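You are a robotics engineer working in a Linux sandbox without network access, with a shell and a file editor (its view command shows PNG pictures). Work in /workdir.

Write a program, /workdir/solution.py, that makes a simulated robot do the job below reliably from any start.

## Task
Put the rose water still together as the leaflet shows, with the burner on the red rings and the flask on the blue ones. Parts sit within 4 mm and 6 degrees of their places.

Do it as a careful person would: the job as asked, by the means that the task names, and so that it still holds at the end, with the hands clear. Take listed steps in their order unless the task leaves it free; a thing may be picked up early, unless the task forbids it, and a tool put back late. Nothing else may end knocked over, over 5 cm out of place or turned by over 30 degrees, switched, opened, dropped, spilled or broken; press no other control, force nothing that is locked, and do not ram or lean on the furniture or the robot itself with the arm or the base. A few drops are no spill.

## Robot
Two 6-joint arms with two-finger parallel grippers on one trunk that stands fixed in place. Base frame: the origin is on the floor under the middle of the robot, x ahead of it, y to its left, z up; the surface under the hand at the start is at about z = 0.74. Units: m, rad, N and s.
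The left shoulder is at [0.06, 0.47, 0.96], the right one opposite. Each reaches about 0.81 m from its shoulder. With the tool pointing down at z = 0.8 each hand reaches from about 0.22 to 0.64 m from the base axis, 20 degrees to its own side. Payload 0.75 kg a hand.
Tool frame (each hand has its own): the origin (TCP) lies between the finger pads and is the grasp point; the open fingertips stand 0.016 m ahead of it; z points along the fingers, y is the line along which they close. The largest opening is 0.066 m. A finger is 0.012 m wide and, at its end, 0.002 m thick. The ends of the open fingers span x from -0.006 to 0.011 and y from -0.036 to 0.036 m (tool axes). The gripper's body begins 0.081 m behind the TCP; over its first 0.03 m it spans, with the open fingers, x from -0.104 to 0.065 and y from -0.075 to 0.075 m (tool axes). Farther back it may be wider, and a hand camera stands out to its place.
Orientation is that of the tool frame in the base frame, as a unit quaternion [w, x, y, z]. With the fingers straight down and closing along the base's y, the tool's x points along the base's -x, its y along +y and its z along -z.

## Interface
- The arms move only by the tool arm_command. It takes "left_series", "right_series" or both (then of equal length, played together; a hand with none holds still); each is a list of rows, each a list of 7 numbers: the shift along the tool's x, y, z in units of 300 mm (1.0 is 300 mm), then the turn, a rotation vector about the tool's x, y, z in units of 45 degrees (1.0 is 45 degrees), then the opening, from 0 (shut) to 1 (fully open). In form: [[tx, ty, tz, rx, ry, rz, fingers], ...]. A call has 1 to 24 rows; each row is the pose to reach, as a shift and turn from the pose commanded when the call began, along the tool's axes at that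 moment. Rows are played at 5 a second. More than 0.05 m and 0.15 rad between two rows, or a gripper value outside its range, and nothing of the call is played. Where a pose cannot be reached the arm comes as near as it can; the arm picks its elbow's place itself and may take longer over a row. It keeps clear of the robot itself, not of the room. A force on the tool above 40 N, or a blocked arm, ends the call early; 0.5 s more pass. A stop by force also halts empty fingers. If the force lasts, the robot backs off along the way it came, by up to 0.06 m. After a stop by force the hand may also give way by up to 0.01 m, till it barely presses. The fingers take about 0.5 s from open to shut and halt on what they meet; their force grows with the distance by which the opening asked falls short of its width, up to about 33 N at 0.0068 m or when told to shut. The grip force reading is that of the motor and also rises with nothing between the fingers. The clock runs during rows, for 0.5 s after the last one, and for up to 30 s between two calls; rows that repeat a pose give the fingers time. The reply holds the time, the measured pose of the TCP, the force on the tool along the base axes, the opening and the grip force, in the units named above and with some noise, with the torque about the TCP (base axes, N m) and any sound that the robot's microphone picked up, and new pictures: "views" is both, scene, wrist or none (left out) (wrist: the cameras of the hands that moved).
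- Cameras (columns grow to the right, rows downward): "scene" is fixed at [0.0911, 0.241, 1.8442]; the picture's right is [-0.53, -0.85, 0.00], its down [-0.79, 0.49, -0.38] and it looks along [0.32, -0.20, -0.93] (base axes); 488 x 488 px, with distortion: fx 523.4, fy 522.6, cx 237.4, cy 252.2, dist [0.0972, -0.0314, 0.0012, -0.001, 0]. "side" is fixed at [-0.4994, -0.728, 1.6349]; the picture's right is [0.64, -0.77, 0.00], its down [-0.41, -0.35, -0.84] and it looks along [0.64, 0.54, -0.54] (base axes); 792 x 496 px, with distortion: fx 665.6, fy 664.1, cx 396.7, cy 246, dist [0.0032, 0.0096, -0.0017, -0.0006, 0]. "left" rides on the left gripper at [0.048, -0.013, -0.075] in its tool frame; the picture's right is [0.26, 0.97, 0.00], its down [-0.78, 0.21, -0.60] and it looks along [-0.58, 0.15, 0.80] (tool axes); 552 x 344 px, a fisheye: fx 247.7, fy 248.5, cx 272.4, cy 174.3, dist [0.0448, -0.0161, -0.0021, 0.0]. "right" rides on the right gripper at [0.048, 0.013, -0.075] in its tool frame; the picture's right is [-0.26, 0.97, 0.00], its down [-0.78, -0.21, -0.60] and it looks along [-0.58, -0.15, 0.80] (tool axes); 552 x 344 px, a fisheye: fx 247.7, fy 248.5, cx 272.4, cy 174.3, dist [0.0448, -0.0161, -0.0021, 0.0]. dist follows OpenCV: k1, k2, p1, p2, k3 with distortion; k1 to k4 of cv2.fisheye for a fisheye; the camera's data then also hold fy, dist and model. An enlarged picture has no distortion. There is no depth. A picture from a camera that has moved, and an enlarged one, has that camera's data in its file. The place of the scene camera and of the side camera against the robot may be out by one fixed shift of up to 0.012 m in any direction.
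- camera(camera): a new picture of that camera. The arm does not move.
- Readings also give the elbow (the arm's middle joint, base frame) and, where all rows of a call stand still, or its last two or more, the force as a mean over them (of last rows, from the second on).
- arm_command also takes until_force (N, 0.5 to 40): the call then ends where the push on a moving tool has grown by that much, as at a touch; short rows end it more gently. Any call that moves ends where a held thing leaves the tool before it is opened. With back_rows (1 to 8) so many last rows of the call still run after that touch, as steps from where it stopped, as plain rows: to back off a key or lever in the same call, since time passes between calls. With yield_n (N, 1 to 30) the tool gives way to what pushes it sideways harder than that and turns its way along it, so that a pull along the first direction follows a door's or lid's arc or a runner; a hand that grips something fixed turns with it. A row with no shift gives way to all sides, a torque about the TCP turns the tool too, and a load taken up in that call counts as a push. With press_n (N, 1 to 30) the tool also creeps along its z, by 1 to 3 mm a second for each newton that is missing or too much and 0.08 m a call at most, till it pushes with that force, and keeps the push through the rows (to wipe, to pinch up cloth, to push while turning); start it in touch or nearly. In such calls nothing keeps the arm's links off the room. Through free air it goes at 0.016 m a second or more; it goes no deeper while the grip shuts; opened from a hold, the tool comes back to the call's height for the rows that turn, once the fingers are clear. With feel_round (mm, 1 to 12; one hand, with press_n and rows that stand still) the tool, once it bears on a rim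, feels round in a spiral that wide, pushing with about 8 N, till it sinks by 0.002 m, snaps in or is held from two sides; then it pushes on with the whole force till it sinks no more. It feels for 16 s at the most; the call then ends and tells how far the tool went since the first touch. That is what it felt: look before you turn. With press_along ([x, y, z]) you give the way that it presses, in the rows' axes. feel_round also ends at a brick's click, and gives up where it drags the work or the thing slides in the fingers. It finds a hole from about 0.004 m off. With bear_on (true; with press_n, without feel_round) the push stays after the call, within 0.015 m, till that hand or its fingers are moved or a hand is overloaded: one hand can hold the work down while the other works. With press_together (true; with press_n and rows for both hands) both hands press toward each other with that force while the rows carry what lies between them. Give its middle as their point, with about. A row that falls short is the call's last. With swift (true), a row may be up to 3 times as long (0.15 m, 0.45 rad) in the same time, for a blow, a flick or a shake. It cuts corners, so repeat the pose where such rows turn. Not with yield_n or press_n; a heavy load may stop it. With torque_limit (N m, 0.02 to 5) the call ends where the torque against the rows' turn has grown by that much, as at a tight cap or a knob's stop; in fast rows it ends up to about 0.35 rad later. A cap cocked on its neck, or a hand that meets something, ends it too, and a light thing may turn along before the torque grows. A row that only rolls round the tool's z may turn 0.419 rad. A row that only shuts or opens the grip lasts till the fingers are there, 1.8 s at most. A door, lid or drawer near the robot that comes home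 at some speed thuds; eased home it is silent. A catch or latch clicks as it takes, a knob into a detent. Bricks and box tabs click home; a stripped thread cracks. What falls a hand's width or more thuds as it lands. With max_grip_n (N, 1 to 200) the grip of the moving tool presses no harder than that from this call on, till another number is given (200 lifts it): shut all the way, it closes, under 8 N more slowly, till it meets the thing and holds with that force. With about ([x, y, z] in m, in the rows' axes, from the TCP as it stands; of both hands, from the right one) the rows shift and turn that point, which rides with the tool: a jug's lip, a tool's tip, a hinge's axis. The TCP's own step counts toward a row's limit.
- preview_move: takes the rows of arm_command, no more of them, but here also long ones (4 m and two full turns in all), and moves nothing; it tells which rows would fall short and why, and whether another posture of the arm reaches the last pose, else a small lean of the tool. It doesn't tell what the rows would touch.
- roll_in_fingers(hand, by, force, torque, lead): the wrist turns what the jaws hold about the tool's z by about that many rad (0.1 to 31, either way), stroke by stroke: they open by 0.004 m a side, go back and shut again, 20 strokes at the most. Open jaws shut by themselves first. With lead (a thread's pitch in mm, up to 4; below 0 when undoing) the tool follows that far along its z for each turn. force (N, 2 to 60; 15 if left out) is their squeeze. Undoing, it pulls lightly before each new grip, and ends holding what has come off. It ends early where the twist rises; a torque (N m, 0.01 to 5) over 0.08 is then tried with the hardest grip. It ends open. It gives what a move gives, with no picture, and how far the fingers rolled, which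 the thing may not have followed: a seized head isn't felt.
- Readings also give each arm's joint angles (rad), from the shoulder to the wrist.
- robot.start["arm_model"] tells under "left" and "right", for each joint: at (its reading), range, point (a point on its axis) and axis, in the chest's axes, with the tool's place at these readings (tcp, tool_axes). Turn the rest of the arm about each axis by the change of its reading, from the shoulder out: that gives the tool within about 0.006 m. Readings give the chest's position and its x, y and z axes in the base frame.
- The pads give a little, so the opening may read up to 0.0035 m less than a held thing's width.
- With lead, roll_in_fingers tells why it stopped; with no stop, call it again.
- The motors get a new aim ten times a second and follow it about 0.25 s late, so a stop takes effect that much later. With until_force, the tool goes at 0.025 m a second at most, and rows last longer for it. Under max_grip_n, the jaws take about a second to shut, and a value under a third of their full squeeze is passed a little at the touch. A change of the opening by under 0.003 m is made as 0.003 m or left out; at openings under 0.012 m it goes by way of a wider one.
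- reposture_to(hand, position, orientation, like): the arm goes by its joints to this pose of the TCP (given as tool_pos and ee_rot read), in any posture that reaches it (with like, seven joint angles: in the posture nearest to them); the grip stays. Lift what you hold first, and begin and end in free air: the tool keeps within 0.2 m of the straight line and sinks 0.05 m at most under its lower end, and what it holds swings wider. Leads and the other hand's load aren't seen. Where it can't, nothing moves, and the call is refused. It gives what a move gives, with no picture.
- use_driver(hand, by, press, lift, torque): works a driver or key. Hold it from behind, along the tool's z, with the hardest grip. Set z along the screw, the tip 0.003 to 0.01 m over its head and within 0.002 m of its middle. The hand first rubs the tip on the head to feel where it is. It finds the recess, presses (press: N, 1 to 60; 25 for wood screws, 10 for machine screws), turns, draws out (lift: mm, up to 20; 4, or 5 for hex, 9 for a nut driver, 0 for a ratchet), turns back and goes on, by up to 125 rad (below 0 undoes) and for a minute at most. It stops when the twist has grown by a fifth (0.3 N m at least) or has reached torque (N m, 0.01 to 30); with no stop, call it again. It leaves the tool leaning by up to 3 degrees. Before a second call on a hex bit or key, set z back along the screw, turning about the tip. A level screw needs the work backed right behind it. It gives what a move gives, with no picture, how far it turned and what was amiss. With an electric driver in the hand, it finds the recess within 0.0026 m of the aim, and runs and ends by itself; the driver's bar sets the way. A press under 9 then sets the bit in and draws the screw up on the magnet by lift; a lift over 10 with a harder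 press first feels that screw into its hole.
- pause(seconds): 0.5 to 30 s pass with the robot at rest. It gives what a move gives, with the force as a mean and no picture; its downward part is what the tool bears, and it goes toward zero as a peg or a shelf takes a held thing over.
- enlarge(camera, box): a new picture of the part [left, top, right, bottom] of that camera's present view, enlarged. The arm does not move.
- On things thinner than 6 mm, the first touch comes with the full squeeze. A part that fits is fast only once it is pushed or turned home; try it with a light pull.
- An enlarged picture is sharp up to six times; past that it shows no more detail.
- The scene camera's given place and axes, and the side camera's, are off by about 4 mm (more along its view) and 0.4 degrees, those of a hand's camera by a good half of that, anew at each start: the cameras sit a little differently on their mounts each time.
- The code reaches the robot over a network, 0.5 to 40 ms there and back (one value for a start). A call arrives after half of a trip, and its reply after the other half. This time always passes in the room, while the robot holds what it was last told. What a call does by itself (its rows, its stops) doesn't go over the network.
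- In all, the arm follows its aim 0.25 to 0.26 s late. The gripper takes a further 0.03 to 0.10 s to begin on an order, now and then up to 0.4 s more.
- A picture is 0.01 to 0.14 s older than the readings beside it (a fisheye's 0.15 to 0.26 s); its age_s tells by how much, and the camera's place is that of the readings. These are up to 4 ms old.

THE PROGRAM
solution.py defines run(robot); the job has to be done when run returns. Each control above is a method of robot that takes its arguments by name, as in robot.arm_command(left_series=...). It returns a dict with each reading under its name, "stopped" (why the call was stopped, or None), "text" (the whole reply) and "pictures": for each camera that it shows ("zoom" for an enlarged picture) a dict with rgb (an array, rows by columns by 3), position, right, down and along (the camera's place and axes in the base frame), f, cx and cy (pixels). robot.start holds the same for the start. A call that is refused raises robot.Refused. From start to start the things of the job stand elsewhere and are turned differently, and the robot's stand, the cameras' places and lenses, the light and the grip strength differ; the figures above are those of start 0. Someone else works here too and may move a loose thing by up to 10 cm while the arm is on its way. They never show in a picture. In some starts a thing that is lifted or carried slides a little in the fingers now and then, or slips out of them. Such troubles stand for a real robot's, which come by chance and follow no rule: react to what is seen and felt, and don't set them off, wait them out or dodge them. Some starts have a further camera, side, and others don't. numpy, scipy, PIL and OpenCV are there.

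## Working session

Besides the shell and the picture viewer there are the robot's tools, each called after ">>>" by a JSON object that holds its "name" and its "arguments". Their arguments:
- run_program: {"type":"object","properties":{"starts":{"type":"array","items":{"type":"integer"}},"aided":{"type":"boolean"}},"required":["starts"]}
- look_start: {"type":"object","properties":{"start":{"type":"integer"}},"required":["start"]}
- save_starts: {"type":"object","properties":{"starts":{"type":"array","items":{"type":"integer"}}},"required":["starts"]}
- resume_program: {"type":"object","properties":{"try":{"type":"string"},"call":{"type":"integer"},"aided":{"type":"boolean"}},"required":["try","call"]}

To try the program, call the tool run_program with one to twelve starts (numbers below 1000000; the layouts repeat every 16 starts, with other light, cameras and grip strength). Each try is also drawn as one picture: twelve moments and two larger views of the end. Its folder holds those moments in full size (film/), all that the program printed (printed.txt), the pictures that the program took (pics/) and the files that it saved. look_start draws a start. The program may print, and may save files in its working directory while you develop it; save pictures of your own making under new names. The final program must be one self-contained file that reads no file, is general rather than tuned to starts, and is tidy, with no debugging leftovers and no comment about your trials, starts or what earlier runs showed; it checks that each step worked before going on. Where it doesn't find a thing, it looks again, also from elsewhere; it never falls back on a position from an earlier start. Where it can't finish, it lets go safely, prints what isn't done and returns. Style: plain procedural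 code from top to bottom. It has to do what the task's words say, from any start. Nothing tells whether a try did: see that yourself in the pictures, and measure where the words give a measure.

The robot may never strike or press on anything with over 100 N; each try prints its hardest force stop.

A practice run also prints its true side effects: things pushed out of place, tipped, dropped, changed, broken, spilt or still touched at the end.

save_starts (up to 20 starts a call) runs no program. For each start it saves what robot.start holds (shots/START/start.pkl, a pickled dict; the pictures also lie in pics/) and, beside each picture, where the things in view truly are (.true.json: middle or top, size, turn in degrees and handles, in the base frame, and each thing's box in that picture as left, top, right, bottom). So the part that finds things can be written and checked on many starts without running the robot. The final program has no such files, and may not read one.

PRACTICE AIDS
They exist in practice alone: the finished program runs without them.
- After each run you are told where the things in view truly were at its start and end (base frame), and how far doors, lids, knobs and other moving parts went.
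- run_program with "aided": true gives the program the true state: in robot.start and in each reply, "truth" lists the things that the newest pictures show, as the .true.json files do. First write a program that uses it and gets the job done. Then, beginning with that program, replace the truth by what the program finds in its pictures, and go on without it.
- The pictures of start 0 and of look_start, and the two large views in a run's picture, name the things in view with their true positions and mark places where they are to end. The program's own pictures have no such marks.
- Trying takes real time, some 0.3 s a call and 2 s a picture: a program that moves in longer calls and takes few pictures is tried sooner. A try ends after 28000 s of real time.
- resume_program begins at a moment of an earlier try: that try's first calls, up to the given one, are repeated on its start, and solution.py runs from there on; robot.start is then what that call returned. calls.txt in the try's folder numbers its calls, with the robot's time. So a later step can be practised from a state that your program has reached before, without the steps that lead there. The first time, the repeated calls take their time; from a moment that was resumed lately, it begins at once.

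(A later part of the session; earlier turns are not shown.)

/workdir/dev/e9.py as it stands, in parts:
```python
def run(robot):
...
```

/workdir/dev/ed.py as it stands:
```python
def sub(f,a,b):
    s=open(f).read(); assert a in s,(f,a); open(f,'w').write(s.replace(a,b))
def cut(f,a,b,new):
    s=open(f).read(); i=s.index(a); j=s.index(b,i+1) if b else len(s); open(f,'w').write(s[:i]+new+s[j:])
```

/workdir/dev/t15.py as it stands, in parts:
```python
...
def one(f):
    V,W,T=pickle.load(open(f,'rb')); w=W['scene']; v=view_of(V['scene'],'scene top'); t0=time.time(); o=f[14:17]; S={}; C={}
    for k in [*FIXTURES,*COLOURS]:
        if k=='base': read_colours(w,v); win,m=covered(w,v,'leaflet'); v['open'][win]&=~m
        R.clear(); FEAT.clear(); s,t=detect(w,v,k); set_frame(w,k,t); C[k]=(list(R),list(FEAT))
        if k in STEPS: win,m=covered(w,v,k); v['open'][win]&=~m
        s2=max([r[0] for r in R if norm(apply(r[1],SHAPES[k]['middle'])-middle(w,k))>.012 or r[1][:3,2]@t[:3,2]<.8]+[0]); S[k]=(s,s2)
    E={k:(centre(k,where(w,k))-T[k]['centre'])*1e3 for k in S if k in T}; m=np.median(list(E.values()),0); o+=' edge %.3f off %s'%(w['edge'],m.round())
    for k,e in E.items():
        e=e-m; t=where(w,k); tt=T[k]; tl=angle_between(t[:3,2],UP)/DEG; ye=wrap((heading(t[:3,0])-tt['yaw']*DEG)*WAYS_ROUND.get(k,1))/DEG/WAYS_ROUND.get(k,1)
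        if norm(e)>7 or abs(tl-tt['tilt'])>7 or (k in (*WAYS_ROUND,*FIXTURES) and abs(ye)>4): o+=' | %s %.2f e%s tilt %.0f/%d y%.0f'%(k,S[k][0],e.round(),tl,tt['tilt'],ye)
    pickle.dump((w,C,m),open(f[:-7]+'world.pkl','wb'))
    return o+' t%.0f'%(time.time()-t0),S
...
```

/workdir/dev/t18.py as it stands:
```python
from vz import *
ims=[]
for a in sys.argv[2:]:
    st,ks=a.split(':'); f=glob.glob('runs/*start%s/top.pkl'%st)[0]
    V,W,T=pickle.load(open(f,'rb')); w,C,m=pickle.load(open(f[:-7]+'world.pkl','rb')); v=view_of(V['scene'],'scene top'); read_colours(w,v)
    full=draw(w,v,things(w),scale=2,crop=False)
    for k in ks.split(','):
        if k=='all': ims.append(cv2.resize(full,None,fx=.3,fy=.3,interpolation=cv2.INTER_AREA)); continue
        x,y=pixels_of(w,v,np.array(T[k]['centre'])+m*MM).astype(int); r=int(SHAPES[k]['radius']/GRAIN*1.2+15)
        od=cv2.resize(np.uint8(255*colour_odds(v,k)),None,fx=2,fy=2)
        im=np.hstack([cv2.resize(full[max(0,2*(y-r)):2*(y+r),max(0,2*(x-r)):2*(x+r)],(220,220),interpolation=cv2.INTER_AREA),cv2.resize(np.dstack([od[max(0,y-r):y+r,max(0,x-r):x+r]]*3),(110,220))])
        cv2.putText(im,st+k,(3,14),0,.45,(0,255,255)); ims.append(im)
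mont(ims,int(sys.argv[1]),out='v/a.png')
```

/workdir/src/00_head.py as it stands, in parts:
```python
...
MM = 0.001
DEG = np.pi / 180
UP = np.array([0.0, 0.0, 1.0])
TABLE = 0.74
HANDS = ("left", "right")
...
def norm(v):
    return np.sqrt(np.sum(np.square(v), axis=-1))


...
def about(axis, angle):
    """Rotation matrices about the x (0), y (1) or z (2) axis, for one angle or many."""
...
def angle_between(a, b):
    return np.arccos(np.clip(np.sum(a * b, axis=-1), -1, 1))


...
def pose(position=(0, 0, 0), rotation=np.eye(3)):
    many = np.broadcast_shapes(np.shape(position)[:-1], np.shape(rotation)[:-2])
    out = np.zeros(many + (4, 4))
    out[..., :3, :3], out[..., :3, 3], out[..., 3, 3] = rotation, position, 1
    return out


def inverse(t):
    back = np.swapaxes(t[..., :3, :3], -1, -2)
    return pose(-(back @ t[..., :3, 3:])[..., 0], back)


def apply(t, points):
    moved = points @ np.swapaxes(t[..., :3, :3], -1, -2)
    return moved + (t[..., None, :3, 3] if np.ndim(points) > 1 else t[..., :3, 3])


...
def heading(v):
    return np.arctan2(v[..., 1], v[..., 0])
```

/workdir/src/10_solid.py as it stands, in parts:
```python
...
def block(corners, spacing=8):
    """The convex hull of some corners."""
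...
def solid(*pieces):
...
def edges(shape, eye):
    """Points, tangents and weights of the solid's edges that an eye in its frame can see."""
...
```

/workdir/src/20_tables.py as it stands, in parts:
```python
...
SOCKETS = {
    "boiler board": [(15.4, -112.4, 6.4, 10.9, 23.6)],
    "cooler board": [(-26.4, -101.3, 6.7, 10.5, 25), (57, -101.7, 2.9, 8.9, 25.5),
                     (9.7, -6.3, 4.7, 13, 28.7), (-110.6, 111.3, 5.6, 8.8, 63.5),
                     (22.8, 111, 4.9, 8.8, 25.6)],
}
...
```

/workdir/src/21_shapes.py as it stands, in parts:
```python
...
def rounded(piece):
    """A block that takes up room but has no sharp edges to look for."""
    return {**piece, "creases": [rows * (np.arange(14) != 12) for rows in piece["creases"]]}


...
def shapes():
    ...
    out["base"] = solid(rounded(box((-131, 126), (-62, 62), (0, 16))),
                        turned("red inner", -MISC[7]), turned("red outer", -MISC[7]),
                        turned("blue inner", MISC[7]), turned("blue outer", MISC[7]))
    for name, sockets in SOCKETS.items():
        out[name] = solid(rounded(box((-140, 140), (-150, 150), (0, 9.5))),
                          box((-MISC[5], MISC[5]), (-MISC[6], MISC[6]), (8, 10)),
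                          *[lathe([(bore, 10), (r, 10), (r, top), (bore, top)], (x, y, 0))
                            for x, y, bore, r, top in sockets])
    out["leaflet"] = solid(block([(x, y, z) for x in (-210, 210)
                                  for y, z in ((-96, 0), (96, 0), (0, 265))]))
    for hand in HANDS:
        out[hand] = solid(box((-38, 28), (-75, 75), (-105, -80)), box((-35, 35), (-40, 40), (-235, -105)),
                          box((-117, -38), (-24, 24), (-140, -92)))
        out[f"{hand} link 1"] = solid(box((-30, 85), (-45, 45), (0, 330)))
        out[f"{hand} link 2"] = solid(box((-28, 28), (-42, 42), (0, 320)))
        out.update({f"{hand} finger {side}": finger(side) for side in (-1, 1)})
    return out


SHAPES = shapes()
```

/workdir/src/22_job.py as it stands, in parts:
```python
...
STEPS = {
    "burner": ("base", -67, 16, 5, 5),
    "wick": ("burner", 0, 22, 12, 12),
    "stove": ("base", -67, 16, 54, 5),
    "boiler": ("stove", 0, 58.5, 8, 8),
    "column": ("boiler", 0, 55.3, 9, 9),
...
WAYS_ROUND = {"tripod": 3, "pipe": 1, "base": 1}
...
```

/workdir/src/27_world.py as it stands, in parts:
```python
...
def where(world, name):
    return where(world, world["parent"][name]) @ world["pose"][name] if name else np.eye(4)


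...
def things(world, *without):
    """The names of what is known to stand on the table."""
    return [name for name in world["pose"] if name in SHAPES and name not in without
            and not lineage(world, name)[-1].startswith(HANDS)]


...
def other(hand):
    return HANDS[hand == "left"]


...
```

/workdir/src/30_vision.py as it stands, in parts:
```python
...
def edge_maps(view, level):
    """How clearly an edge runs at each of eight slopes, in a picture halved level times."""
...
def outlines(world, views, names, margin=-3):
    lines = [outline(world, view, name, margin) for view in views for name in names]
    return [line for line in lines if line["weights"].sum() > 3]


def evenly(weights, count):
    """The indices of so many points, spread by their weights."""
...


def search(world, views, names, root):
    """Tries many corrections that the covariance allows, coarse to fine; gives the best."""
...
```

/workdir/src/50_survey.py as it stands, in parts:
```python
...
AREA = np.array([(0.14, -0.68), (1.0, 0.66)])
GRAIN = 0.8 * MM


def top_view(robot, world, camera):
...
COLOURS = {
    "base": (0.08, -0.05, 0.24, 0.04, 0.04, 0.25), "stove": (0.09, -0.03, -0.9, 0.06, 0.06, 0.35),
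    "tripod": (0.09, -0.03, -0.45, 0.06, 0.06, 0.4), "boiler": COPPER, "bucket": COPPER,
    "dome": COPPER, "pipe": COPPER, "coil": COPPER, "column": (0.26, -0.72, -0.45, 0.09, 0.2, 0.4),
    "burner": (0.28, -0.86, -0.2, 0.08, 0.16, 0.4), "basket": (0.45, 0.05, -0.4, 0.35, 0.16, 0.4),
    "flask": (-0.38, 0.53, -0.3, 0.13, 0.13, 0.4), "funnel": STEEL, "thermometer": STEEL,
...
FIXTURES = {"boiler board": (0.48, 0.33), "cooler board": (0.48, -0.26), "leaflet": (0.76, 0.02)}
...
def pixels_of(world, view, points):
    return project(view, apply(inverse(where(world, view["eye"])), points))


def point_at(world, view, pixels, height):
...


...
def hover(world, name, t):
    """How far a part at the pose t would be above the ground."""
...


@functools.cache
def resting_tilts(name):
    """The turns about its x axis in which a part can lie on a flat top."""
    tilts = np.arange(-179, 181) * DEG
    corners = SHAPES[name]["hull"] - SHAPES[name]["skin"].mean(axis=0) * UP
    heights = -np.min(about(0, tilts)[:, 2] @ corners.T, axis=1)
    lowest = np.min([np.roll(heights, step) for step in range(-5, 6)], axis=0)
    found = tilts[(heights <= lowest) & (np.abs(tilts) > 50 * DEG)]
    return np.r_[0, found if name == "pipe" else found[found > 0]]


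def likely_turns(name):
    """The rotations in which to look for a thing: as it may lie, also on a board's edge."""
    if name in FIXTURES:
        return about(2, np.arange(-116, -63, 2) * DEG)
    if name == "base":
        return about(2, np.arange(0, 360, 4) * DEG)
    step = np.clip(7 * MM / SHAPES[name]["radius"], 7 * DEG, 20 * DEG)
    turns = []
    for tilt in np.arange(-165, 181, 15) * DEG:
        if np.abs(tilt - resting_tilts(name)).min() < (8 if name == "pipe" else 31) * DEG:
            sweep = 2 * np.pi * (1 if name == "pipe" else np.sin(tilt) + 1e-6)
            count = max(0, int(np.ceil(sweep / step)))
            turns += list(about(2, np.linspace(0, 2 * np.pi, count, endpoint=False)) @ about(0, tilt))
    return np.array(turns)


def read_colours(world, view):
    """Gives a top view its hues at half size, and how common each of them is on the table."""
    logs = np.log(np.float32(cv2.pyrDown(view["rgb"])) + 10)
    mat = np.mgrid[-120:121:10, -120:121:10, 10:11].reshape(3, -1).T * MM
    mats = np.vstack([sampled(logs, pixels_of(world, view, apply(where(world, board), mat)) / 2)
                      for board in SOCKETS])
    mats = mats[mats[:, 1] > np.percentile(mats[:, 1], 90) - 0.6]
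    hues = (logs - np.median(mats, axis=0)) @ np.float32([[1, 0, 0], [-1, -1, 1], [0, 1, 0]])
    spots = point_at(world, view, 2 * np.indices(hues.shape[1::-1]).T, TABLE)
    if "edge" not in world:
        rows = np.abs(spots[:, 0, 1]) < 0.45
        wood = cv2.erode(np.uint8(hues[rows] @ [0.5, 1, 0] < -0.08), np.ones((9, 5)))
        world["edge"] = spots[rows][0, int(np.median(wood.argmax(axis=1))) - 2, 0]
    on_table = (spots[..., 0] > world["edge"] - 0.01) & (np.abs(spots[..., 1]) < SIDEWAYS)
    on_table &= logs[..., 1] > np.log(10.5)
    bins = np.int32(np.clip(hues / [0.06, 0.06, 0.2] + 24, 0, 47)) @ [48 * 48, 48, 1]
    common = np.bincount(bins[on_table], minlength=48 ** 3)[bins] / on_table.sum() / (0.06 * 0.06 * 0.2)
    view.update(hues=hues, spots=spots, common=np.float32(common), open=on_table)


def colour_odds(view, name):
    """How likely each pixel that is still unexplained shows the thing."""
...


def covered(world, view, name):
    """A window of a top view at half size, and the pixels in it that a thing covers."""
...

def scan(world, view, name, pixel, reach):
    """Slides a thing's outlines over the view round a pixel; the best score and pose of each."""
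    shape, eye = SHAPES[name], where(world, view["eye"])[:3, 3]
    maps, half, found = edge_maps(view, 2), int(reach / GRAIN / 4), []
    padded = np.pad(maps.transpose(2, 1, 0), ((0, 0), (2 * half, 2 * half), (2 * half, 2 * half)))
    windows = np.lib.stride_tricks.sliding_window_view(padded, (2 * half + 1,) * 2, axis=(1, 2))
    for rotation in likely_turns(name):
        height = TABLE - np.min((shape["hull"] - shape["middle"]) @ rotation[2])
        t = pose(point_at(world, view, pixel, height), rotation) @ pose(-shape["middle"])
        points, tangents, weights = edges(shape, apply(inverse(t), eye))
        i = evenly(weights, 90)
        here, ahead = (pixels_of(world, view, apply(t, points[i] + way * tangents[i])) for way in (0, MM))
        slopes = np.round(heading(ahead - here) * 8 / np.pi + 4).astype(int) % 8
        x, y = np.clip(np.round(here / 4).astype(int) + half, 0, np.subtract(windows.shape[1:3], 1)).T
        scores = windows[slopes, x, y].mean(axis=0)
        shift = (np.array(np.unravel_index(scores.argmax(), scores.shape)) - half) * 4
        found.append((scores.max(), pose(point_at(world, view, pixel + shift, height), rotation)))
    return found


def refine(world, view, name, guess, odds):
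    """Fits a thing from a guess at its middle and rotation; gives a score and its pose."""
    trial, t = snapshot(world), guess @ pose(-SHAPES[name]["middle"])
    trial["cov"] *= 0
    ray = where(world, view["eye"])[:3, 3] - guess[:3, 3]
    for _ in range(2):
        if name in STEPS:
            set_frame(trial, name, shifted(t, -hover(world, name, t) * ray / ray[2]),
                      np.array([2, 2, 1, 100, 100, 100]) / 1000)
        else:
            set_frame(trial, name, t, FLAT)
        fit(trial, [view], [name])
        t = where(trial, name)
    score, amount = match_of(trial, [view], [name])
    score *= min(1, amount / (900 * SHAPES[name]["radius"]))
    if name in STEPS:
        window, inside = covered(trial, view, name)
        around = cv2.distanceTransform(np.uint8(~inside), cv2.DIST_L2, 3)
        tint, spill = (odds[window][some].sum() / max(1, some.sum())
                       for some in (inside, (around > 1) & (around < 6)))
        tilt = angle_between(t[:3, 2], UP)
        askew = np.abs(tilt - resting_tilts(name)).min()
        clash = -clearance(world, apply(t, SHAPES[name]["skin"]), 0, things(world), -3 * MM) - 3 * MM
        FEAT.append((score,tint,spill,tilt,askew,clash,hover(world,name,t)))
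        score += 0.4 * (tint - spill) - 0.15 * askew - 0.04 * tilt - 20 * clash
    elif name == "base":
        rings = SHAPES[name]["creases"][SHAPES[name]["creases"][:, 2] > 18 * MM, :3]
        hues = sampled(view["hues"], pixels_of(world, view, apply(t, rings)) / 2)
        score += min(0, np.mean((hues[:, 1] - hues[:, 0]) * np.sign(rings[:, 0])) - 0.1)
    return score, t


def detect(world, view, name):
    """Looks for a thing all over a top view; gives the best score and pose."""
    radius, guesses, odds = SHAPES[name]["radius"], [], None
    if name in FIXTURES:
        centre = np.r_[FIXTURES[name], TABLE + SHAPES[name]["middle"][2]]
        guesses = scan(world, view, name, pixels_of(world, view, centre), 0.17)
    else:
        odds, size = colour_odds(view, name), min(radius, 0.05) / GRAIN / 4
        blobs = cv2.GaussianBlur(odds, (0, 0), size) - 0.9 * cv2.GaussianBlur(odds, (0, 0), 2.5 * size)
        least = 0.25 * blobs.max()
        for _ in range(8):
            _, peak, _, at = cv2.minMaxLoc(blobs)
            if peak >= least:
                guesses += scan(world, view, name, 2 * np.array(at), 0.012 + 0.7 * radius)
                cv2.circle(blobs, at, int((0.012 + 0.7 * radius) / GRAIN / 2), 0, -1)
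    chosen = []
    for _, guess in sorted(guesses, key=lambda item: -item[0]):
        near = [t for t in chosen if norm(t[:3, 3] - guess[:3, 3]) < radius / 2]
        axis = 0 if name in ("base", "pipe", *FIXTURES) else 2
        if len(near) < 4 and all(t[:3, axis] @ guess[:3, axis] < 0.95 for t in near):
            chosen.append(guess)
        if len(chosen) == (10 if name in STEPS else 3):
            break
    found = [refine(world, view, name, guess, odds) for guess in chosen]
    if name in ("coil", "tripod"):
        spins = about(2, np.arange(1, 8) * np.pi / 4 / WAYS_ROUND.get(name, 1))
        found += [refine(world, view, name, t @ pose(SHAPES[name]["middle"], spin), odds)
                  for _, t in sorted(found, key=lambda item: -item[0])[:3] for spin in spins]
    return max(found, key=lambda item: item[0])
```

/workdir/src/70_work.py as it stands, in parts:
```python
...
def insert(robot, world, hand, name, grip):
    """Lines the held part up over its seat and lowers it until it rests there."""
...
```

View /workdir/v/a.png

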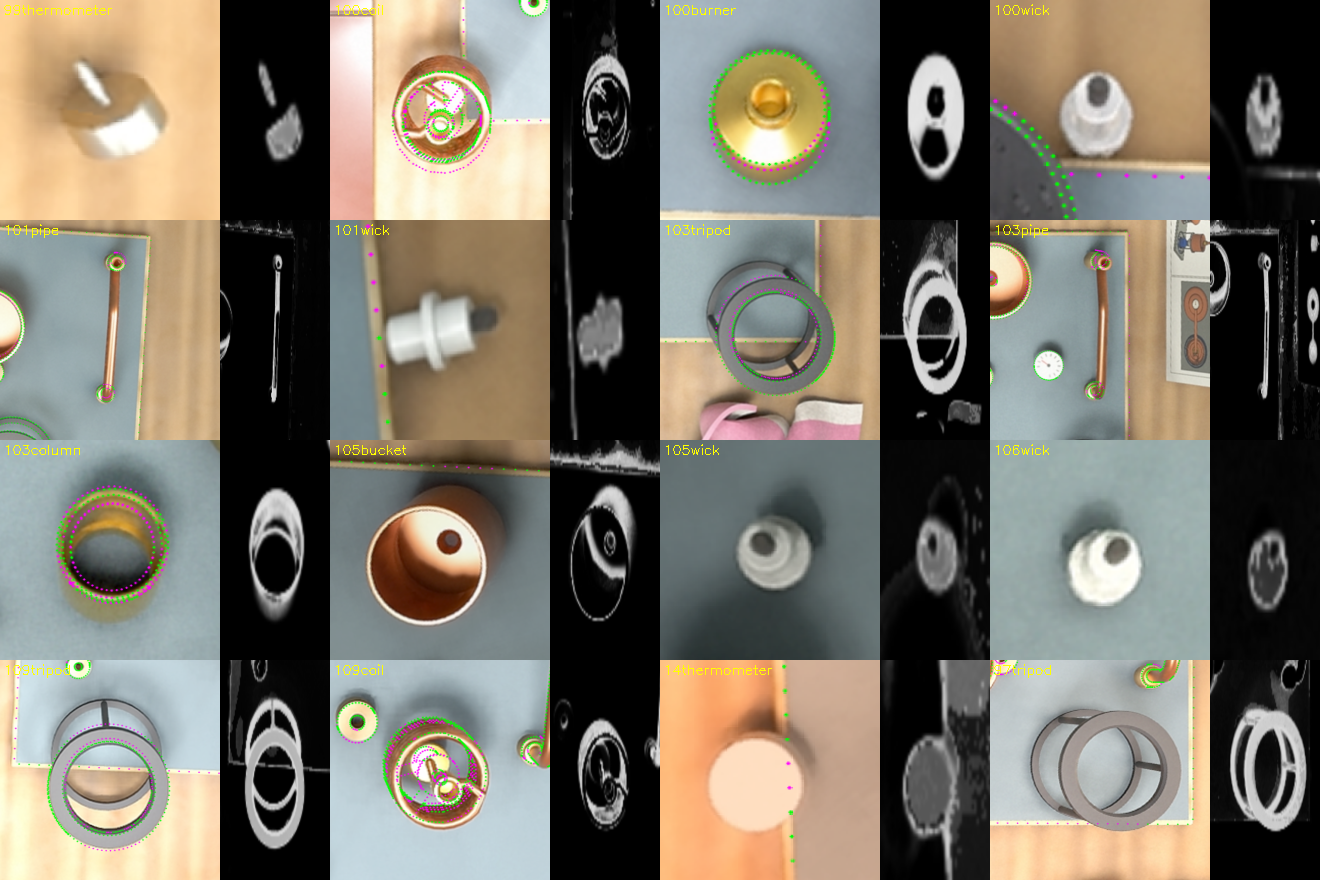

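```bash
cd /workdir && cat > /tmp/e.py <<'E'
import sys; sys.path.insert(0,'dev')
from ed import *
f='src/50_survey.py'
cut(f,'def likely_turns','def read_colours','''def oddness(name, rotations):
    """How unlikely it is to find a thing turned like this."""
    tilts = angle_between(rotations[..., :3, 2], UP)
    askew = np.abs(tilts[..., None] - resting_tilts(name)).min(axis=-1)
    return 0.15 * askew + 0.015 * tilts ** 2


@functools.cache
def likely_turns(name, propped):
    """The rotations in which to look for a thing: as it lies flat, or propped on a board's edge."""
    if name not in STEPS:
        return about(2, np.arange(*((0, 360, 3) if name == "base" else (-116, -63, 1))) * DEG)
    step = np.clip(6 * MM / SHAPES[name]["radius"], 4 * DEG, 14 * DEG)
    slants = np.arange(step, 29 * DEG, step) if propped and name != "pipe" else np.zeros(0)
    turns = []
    for tilt in np.add.outer(resting_tilts(name), np.r_[0, slants, -slants]).ravel():
        sweep = 2 * np.pi * (1 if name == "pipe" else np.sin(tilt) + 1e-6)
        count = max(0, int(np.ceil(sweep / step)))
        turns += list(about(2, np.linspace(0, 2 * np.pi, count, endpoint=False)) @ about(0, tilt))
    return np.array(turns)


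''')
cut(f,'def scan','def refine','''@functools.cache
def usual_amount(name):
    return edges(SHAPES[name], np.array([0.3, 0.3, 1]))[2].sum()


def scan(world, view, name, evidence, pixel, reach, rotations):
    """Slides a thing's outlines over the evidence round a pixel; the best score and pose of each."""
    shape, eye = SHAPES[name], where(world, view["eye"])[:3, 3]
    half, found = int(reach / GRAIN / 2), []
    windows = np.lib.stride_tricks.sliding_window_view(evidence, (2 * half + 1,) * 2, axis=(1, 2))
    for rotation in rotations:
        height = TABLE + 5 * MM - np.min((shape["hull"] - shape["middle"]) @ rotation[2])
        t = pose(point_at(world, view, pixel, height), rotation) @ pose(-shape["middle"])
        points, tangents, weights = edges(shape, apply(inverse(t), eye))
        i = evenly(weights, 100)
        here, ahead = (pixels_of(world, view, apply(t, points[i] + way * tangents[i])) for way in (0, MM))
        slopes = np.round(heading(ahead - here) * 8 / np.pi + 4).astype(int) % 8
        corners = np.round(here / 2).astype(int) + BORDER - half
        scores = windows[(slopes, *np.clip(corners, 0, np.subtract(windows.shape[1:3], 1)).T)].mean(axis=0)
        shift = (np.array(np.unravel_index(scores.argmax(), scores.shape)) - half) * 2
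        score = 2 * scores.max() * (weights.sum() / usual_amount(name)) ** 0.3 - oddness(name, rotation)
        found.append((score, pose(point_at(world, view, pixel + shift, height), rotation)))
    return found


def best_of(name, found, count, per_place):
    """The poses with the best scores that differ from each other."""
    chosen, axis = [], 0 if name in ("base", "pipe", *FIXTURES) else 2
    for _, guess in sorted(found, key=lambda item: -item[0]):
        near = [t for t in chosen if norm(t[:3, 3] - guess[:3, 3]) < 0.7 * SHAPES[name]["radius"]]
        if len(near) < per_place and all(t[:3, axis] @ guess[:3, axis] < 0.98 for t in near):
            chosen.append(guess)
        if len(chosen) == count:
            break
    return chosen


''')
sub(f,'''    score *= min(1, amount / (900 * SHAPES[name]["radius"]))
''','''    score *= (amount / usual_amount(name)) ** 0.3
''')
sub(f,'''        tilt = angle_between(t[:3, 2], UP)
        askew = np.abs(tilt - resting_tilts(name)).min()
''','')
sub(f,"FEAT.append((score,tint,spill,tilt,askew,clash,hover(world,name,t)))","FEAT.append((score,amount/usual_amount(name),tint,spill,oddness(name,t),clash,hover(world,name,t)))")
sub(f,"0.15 * askew - 0.04 * tilt - 20","oddness(name, t) - 20")
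sub(f,"0, things(world), -3 * MM)","0, things(world, name, *SOCKETS), -3 * MM)")
cut(f,'def detect',None,'''def detect(world, view, name):
    """Looks for a thing all over a top view; gives the best score and pose."""
    radius, evidence, odds = SHAPES[name]["radius"], edge_maps(view, 1), None
    if name in FIXTURES:
        reach, places = 0.17, [np.r_[FIXTURES[name], TABLE + SHAPES[name]["middle"][2]]]
    else:
        reach, places, odds = 0.012 + 0.7 * radius, [], colour_odds(view, name)
        evidence = evidence * np.float32(0.3 * view["open"] + 0.7 * cv2.dilate(odds, np.ones((5, 5))))[..., None]
        blobs = cv2.GaussianBlur(evidence.max(axis=2) ** 2, (0, 0), min(radius, 0.05) / GRAIN / 3)
        for _ in range(16):
            at = cv2.minMaxLoc(blobs)[3]
            places.append(view["spots"][at[::-1]])
            cv2.circle(blobs, at, int(0.6 * reach / GRAIN), 0, -1)
    if radius > 0.03:
        evidence = (evidence + cv2.blur(cv2.dilate(evidence, np.ones((3, 3))), (3, 3))) / 2
    evidence = np.pad(evidence.T.copy(), ((0, 0), (BORDER, BORDER), (BORDER, BORDER)))
    for propped in (False, True):
        found = [item for pixel in pixels_of(world, view, np.array(places))
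                 for item in scan(world, view, name, evidence, pixel, reach, likely_turns(name, propped))]
        reach, places = 0.015, [t[:3, 3] for t in best_of(name, found, 3, 1)]
    found = [refine(world, view, name, guess, odds)
             for guess in best_of(name, found, 8 if name in STEPS else 2, 5)]
    if name in ("coil", "tripod"):
        spins = about(2, np.arange(1, 8) * np.pi / 4 / WAYS_ROUND.get(name, 1))
        found += [refine(world, view, name, t @ pose(SHAPES[name]["middle"], spin), odds)
                  for t in best_of(name, found, 2, 2) for spin in spins]
    return max(found, key=lambda item: item[0])


''')
sub(f,'GRAIN = 0.8 * MM\n','GRAIN = 0.8 * MM\nBORDER = 110\n')
E
python /tmp/e.py; python dev/t15.py
```

```text
99/ edge 0.280 off [-2. 12.  0.] | cooler board 0.41 e[-4.  5.  5.] tilt 0/0 y-0 | thermometer 0.54 e[-178.  244.   16.] tilt 83/90 y-35 | wick 0.85 e[ 0. -3.  9.] tilt 2/0 y7 t67
100 edge 0.236 off [ 2. 14.  1.] | boiler board 0.65 e[-1. -5.  4.] tilt 0/0 y0 | coil 0.54 e[ 1. -7. -0.] tilt 12/0 y-12 | burner 0.79 e[-1.  0.  0.] tilt 7/0 y-145 | thermometer 0.67 e[477. 797.  -9.] tilt 60/0 y-180 | wick 0.55 e[ -45. -714.   10.] tilt 22/0 y79 t67
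101 edge 0.246 off [11.  7.  0.] | thermometer 0.54 e[422. 150. -10.] tilt 89/0 y167 | wick 0.50 e[  66. -218.    5.] tilt 3/70 y-91 t73
103 edge 0.225 off [-10. -15.   1.] | cooler board 0.45 e[0. 5. 5.] tilt 0/0 y-0 | boiler 0.71 e[-2. -5.  6.] tilt 4/0 y-107 | coil 0.60 e[ 1. -2. -1.] tilt 9/0 y-60 | funnel 0.51 e[220.  12.  16.] tilt 2/0 y-4 | thermometer 0.58 e[139. 295.  -9.] tilt 82/0 y-55 t72
105 edge 0.233 off [-1.  9.  0.] | pipe 0.91 e[-4. -3. -6.] tilt 1/0 y1 | thermometer 0.40 e[-142.  350.    6.] tilt 5/0 y100 | wick 0.33 e[   6. -260.    1.] tilt 93/0 y156 t61
106 edge 0.326 off [-6. -2.  0.] | funnel 0.46 e[150. 319.   7.] tilt 20/0 y-12 | thermometer 0.41 e[184. 471.  17.] tilt 87/21 y150 | wick 0.38 e[ 501. -458.  -14.] tilt 100/0 y-65 t61
108 edge 0.287 off [ 7. -9.  0.] | boiler board 0.60 e[ 0. -6.  5.] tilt 0/0 y0 | funnel 0.52 e[131. 166.  10.] tilt 27/0 y-113 | thermometer 0.69 e[314. 687.   1.] tilt 56/0 y116 | wick 0.54 e[622.   5.  -0.] tilt 34/0 y89 t75
109 edge 0.329 off [-4. -2.  1.] | bucket 0.66 e[-1. -3.  4.] tilt 8/0 y25 | funnel 0.48 e[138. 325.   8.] tilt 16/0 y-31 | thermometer 0.31 e[150. 257.   6.] tilt 90/0 y4 | wick 0.50 e[-232. -549.    0.] tilt 7/0 y-1 t85
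14/ edge 0.242 off [11. -7.  1.] | pipe 0.91 e[-2. -3. -7.] tilt 2/0 y-0 | funnel 0.48 e[ 56. 312.   8.] tilt 17/0 y25 | thermometer 0.57 e[580. 277.   1.] tilt 69/0 y155 | wick 0.47 e[ 394. -110.  -10.] tilt 4/0 y-31 t117
96/ edge 0.230 off [-4. 10.  0.] | tripod 0.91 e[-2.  2.  0.] tilt 11/11 y-8 | coil 0.55 e[-2. -5. -0.] tilt 16/0 y-42 | thermometer 0.39 e[206. 292.   8.] tilt 88/0 y10 | wick 0.54 e[372.  25. -10.] tilt 4/0 y44 t116
97/ edge 0.231 off [-3. -4.  0.] | boiler board 0.50 e[-1. -7.  5.] tilt 0/0 y1 | funnel 0.55 e[100.  84.  18.] tilt 17/0 y-157 | thermometer 0.66 e[567. 601.  -9.] tilt 56/0 y-127 | wick 0.59 e[ 660. -110.   -4.] tilt 117/0 y76 t87
98/ edge 0.247 off [13. -8.  0.] | boiler board 0.56 e[ 2. -5.  5.] tilt 0/0 y1 t102
boiler board 0.50/0.61 (2nd 0.34, gap 0.21); cooler board 0.41/0.51 (2nd 0.24, gap 0.22); leaflet 0.33/0.42 (2nd 0.27, gap 0.06); base 0.53/0.61 (2nd 0.00, gap 0.53); stove 0.81/0.94 (2nd 0.93, gap 0.12); tripod 0.85/0.96 (2nd 0.71, gap 0.26); boiler 0.71/0.82 (2nd 0.54, gap 0.17); bucket 0.66/0.77 (2nd 0.58, gap 0.23); dome 0.87/0.98 (2nd 0.78, gap 0.15); pipe 0.69/0.89 (2nd 0.78, gap 0.17); coil 0.54/0.69 (2nd 0.67, gap 0.08); column 0.78/0.86 (2nd 0.62, gap 0.25); burner 0.71/0.85 (2nd 0.82, gap 0.06); basket 0.77/0.83 (2nd 0.55, gap 0.26); flask 0.78/0.89 (2nd 0.84, gap 0.11); funnel 0.46/0.68 (2nd 0.57, gap 0.01); thermometer 0.31/0.56 (2nd 0.68, gap 0.00); wick 0.33/0.59 (2nd 0.53, gap 0.01); 
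```

```bash
cd /workdir && python dev/t18.py 2 101:all 106:all
```

```text
(no output)
```

View /workdir/v/a.png

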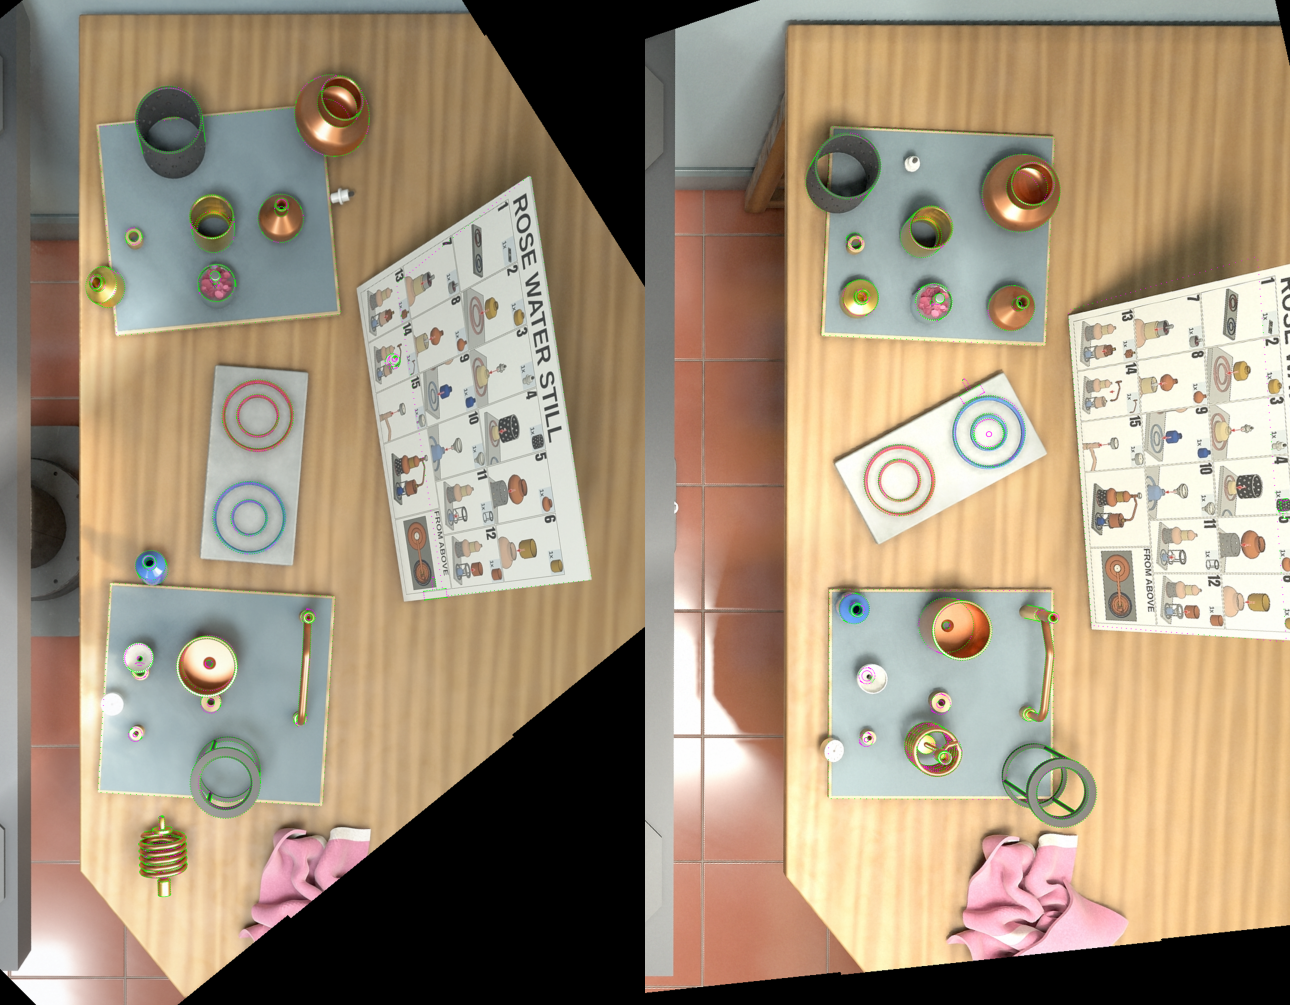

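```bash
cd /workdir && cat > /tmp/e.py <<'E'
import sys; sys.path.insert(0,'dev')
from ed import *
f='src/50_survey.py'
cut('src/21_shapes.py','    out["leaflet"]','    for hand in HANDS','''    sheet = [(x, y + back, z) for x in (-210, 210) for y, z in ((-96, 0), (42, 263)) for back in (0, 2)]
    out["leaflet"] = solid(block(sheet), rounded(block(
        [(x, y, z) for x in (-205, 205) for y, z in ((-90, 0), (96, 0), (44, 250))])))
''')
sub(f,'height = TABLE + 5 * MM - np','height = TABLE + 5 * MM * (name in STEPS) - np')
sub(f,'@functools.cache\ndef usual_amount','''def explain(world, view, name):
    """Takes the pixels of a known thing, or the edges of a flat one, out of the search."""
    if name == "base" or name in SOCKETS:
        marks = np.zeros(view["open"].shape, np.uint8)
        for line in outlines(world, [view], [name]):
            along = line["normals"][:, ::-1] * [1, -1] * np.where(line["points"][:, 2:] < TABLE + 0.011, 6, 2)
            strokes = np.stack([line["pixels"] - along, line["pixels"] + along], axis=1)
            cv2.polylines(marks, np.int32(strokes / 2 + 0.5), False, 1, 3)
        view["open"] &= marks == 0
    else:
        window, inside = covered(world, view, name)
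        view["open"][window] &= cv2.dilate(np.uint8(inside), np.ones((3, 3))) == 0


@functools.cache
def usual_amount''')
sub(f,'''        blobs = cv2.GaussianBlur(evidence.max(axis=2) ** 2, (0, 0), min(radius, 0.05) / GRAIN / 3)
''','''        size = (int(min(radius, 0.05) / GRAIN) | 1,) * 2
        blobs = np.sqrt(np.abs(cv2.blur(np.maximum(evidence, 0) ** 2, size))).sum(axis=2)
''')
sub('dev/t15.py',"win,m=covered(w,v,'leaflet'); v['open'][win]&=~m","[explain(w,v,n) for n in FIXTURES]")
sub('dev/t15.py',"if k in STEPS: win,m=covered(w,v,k); v['open'][win]&=~m","if k in COLOURS: explain(w,v,k)")
E
python /tmp/e.py; python dev/t15.py
```

```text
99/ edge 0.280 off [-2. 12.  0.] t92
100 edge 0.236 off [ 2. 14.  1.] | coil 0.50 e[ 1. -7. -1.] tilt 12/0 y-140 | thermometer 1.08 e[1. 0. 1.] tilt 13/0 y-68 t91
101 edge 0.246 off [11.  7.  0.] | thermometer 0.83 e[-1.  0.  1.] tilt 11/0 y-47 t87
103 edge 0.225 off [-10. -14.   0.] | boiler 0.69 e[-2. -6.  6.] tilt 4/0 y-107 | coil 0.55 e[  2.   0. -13.] tilt 4/0 y136 | thermometer 1.07 e[-0.  2.  1.] tilt 8/0 y-115 t81
105 edge 0.233 off [-1.  9.  0.] | thermometer 0.70 e[-2. -2.  1.] tilt 21/0 y99 t91
106 edge 0.326 off [-5. -2.  0.] | tripod 0.94 e[-2.  1. -0.] tilt 1/1 y-9 | funnel 0.72 e[ 1.  1. -0.] tilt 14/0 y-31 t88
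108 edge 0.287 off [ 8. -9.  0.] t71
109 edge 0.329 off [-3. -1. -0.] | bucket 0.66 e[-1. -3.  4.] tilt 7/0 y25 | dome 0.69 e[ -23. -587.    1.] tilt 5/0 y-96 | coil 0.54 e[-186.  553.  -11.] tilt 18/0 y-99 | funnel 0.51 e[417. 134.  -8.] tilt 90/0 y68 | thermometer 0.56 e[550. 362.  -8.] tilt 61/0 y-160 | wick 0.38 e[ 168. -220.   -9.] tilt 19/0 y-106 t72
14/ edge 0.242 off [10. -8.  1.] | pipe 0.87 e[-1. -3. -7.] tilt 2/0 y-0 | thermometer 0.91 e[-3. -2.  1.] tilt 15/0 y-167 t71
96/ edge 0.230 off [-4.  9.  0.] | pipe 0.92 e[ -0.  -3. -11.] tilt 4/0 y-0 | coil 0.55 e[-2. -4. -0.] tilt 16/0 y-42 | thermometer 0.83 e[-3. -2. -8.] tilt 19/0 y-33 t71
97/ edge 0.231 off [-3. -3.  0.] | thermometer 0.90 e[2. 1. 1.] tilt 10/0 y-64 t72
98/ edge 0.247 off [13. -8.  0.] | funnel 0.80 e[0. 1. 1.] tilt 9/0 y157 t74
boiler board 0.48/0.57 (2nd 0.34, gap 0.14); cooler board 0.43/0.52 (2nd 0.27, gap 0.23); leaflet 0.35/0.46 (2nd 0.40, gap 0.01); base 0.50/0.62 (2nd 0.00, gap 0.50); stove 0.80/0.99 (2nd 0.93, gap 0.12); tripod 0.87/0.98 (2nd 0.66, gap 0.31); boiler 0.69/0.80 (2nd 0.54, gap 0.15); bucket 0.66/0.77 (2nd 0.51, gap 0.21); dome 0.69/0.96 (2nd 0.78, gap 0.15); pipe 0.66/0.82 (2nd 0.62, gap 0.15); coil 0.50/0.67 (2nd 0.67, gap 0.01); column 0.81/0.89 (2nd 0.63, gap 0.31); burner 0.56/0.88 (2nd 0.77, gap 0.16); basket 0.76/0.83 (2nd 0.52, gap 0.32); flask 0.80/0.90 (2nd 0.84, gap 0.18); funnel 0.51/0.80 (2nd 0.66, gap 0.02); thermometer 0.56/0.88 (2nd 0.73, gap 0.00); wick 0.38/0.87 (2nd 0.68, gap 0.00); 
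```

```bash
cd /workdir && python dev/t18.py 2 109:all 96:all; cat > dev/t19.py <<'E'
import t15,cProfile,pstats,glob
cProfile.run('t15.one(glob.glob("runs/*start98/top.pkl")[0])','/tmp/p')
pstats.Stats('/tmp/p').sort_stats('cumtime').print_stats(22)
E
python dev/t19.py | tail -26 | cut -c1-130
```

```text
   ncalls  tottime  percall  cumtime  percall filename:lineno(function)
        1    0.000    0.000   81.109   81.109 {built-in method builtins.exec}
        1    0.003    0.003   81.109   81.109 <string>:1(<module>)
        1    0.002    0.002   81.105   81.105 /workdir/dev/t15.py:5(one)
       18    0.188    0.010   80.959    4.498 /workdir/src/50_survey.py:229(detect)
      294    6.346    0.022   55.900    0.190 /workdir/src/50_survey.py:167(scan)
    42481    8.889    0.000   37.506    0.001 /workdir/src/10_solid.py:103(edges)
      148    0.004    0.000   23.844    0.161 /workdir/dev/t15.py:3(refine)
      148    0.020    0.000   23.841    0.161 /workdir/src/50_survey.py:199(refine)
    68575   12.861    0.000   23.341    0.000 /workdir/src/10_solid.py:71(hides)
      296    0.338    0.001   22.276    0.075 /workdir/src/30_vision.py:176(fit)
      296    9.700    0.033   15.259    0.052 /workdir/src/30_vision.py:131(search)
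  1273822    9.722    0.000    9.722    0.000 {method 'reduce' of 'numpy.ufunc' objects}
   461187    1.527    0.000    6.414    0.000 /workdir/src/00_head.py:25(norm)
     1335    0.009    0.000    5.785    0.004 /workdir/src/30_vision.py:121(outlines)
     1335    0.484    0.000    5.771    0.004 /workdir/src/30_vision.py:49(outline)
   123384    0.640    0.000    4.622    0.000 /workdir/src/50_survey.py:177(<genexpr>)
   263628    3.640    0.000    3.640    0.000 /workdir/src/10_solid.py:90(<genexpr>)
    82451    0.146    0.000    3.332    0.000 /workdir/src/50_survey.py:47(pixels_of)
   257556    0.801    0.000    2.691    0.000 /workdir/src/00_head.py:29(unit)
```

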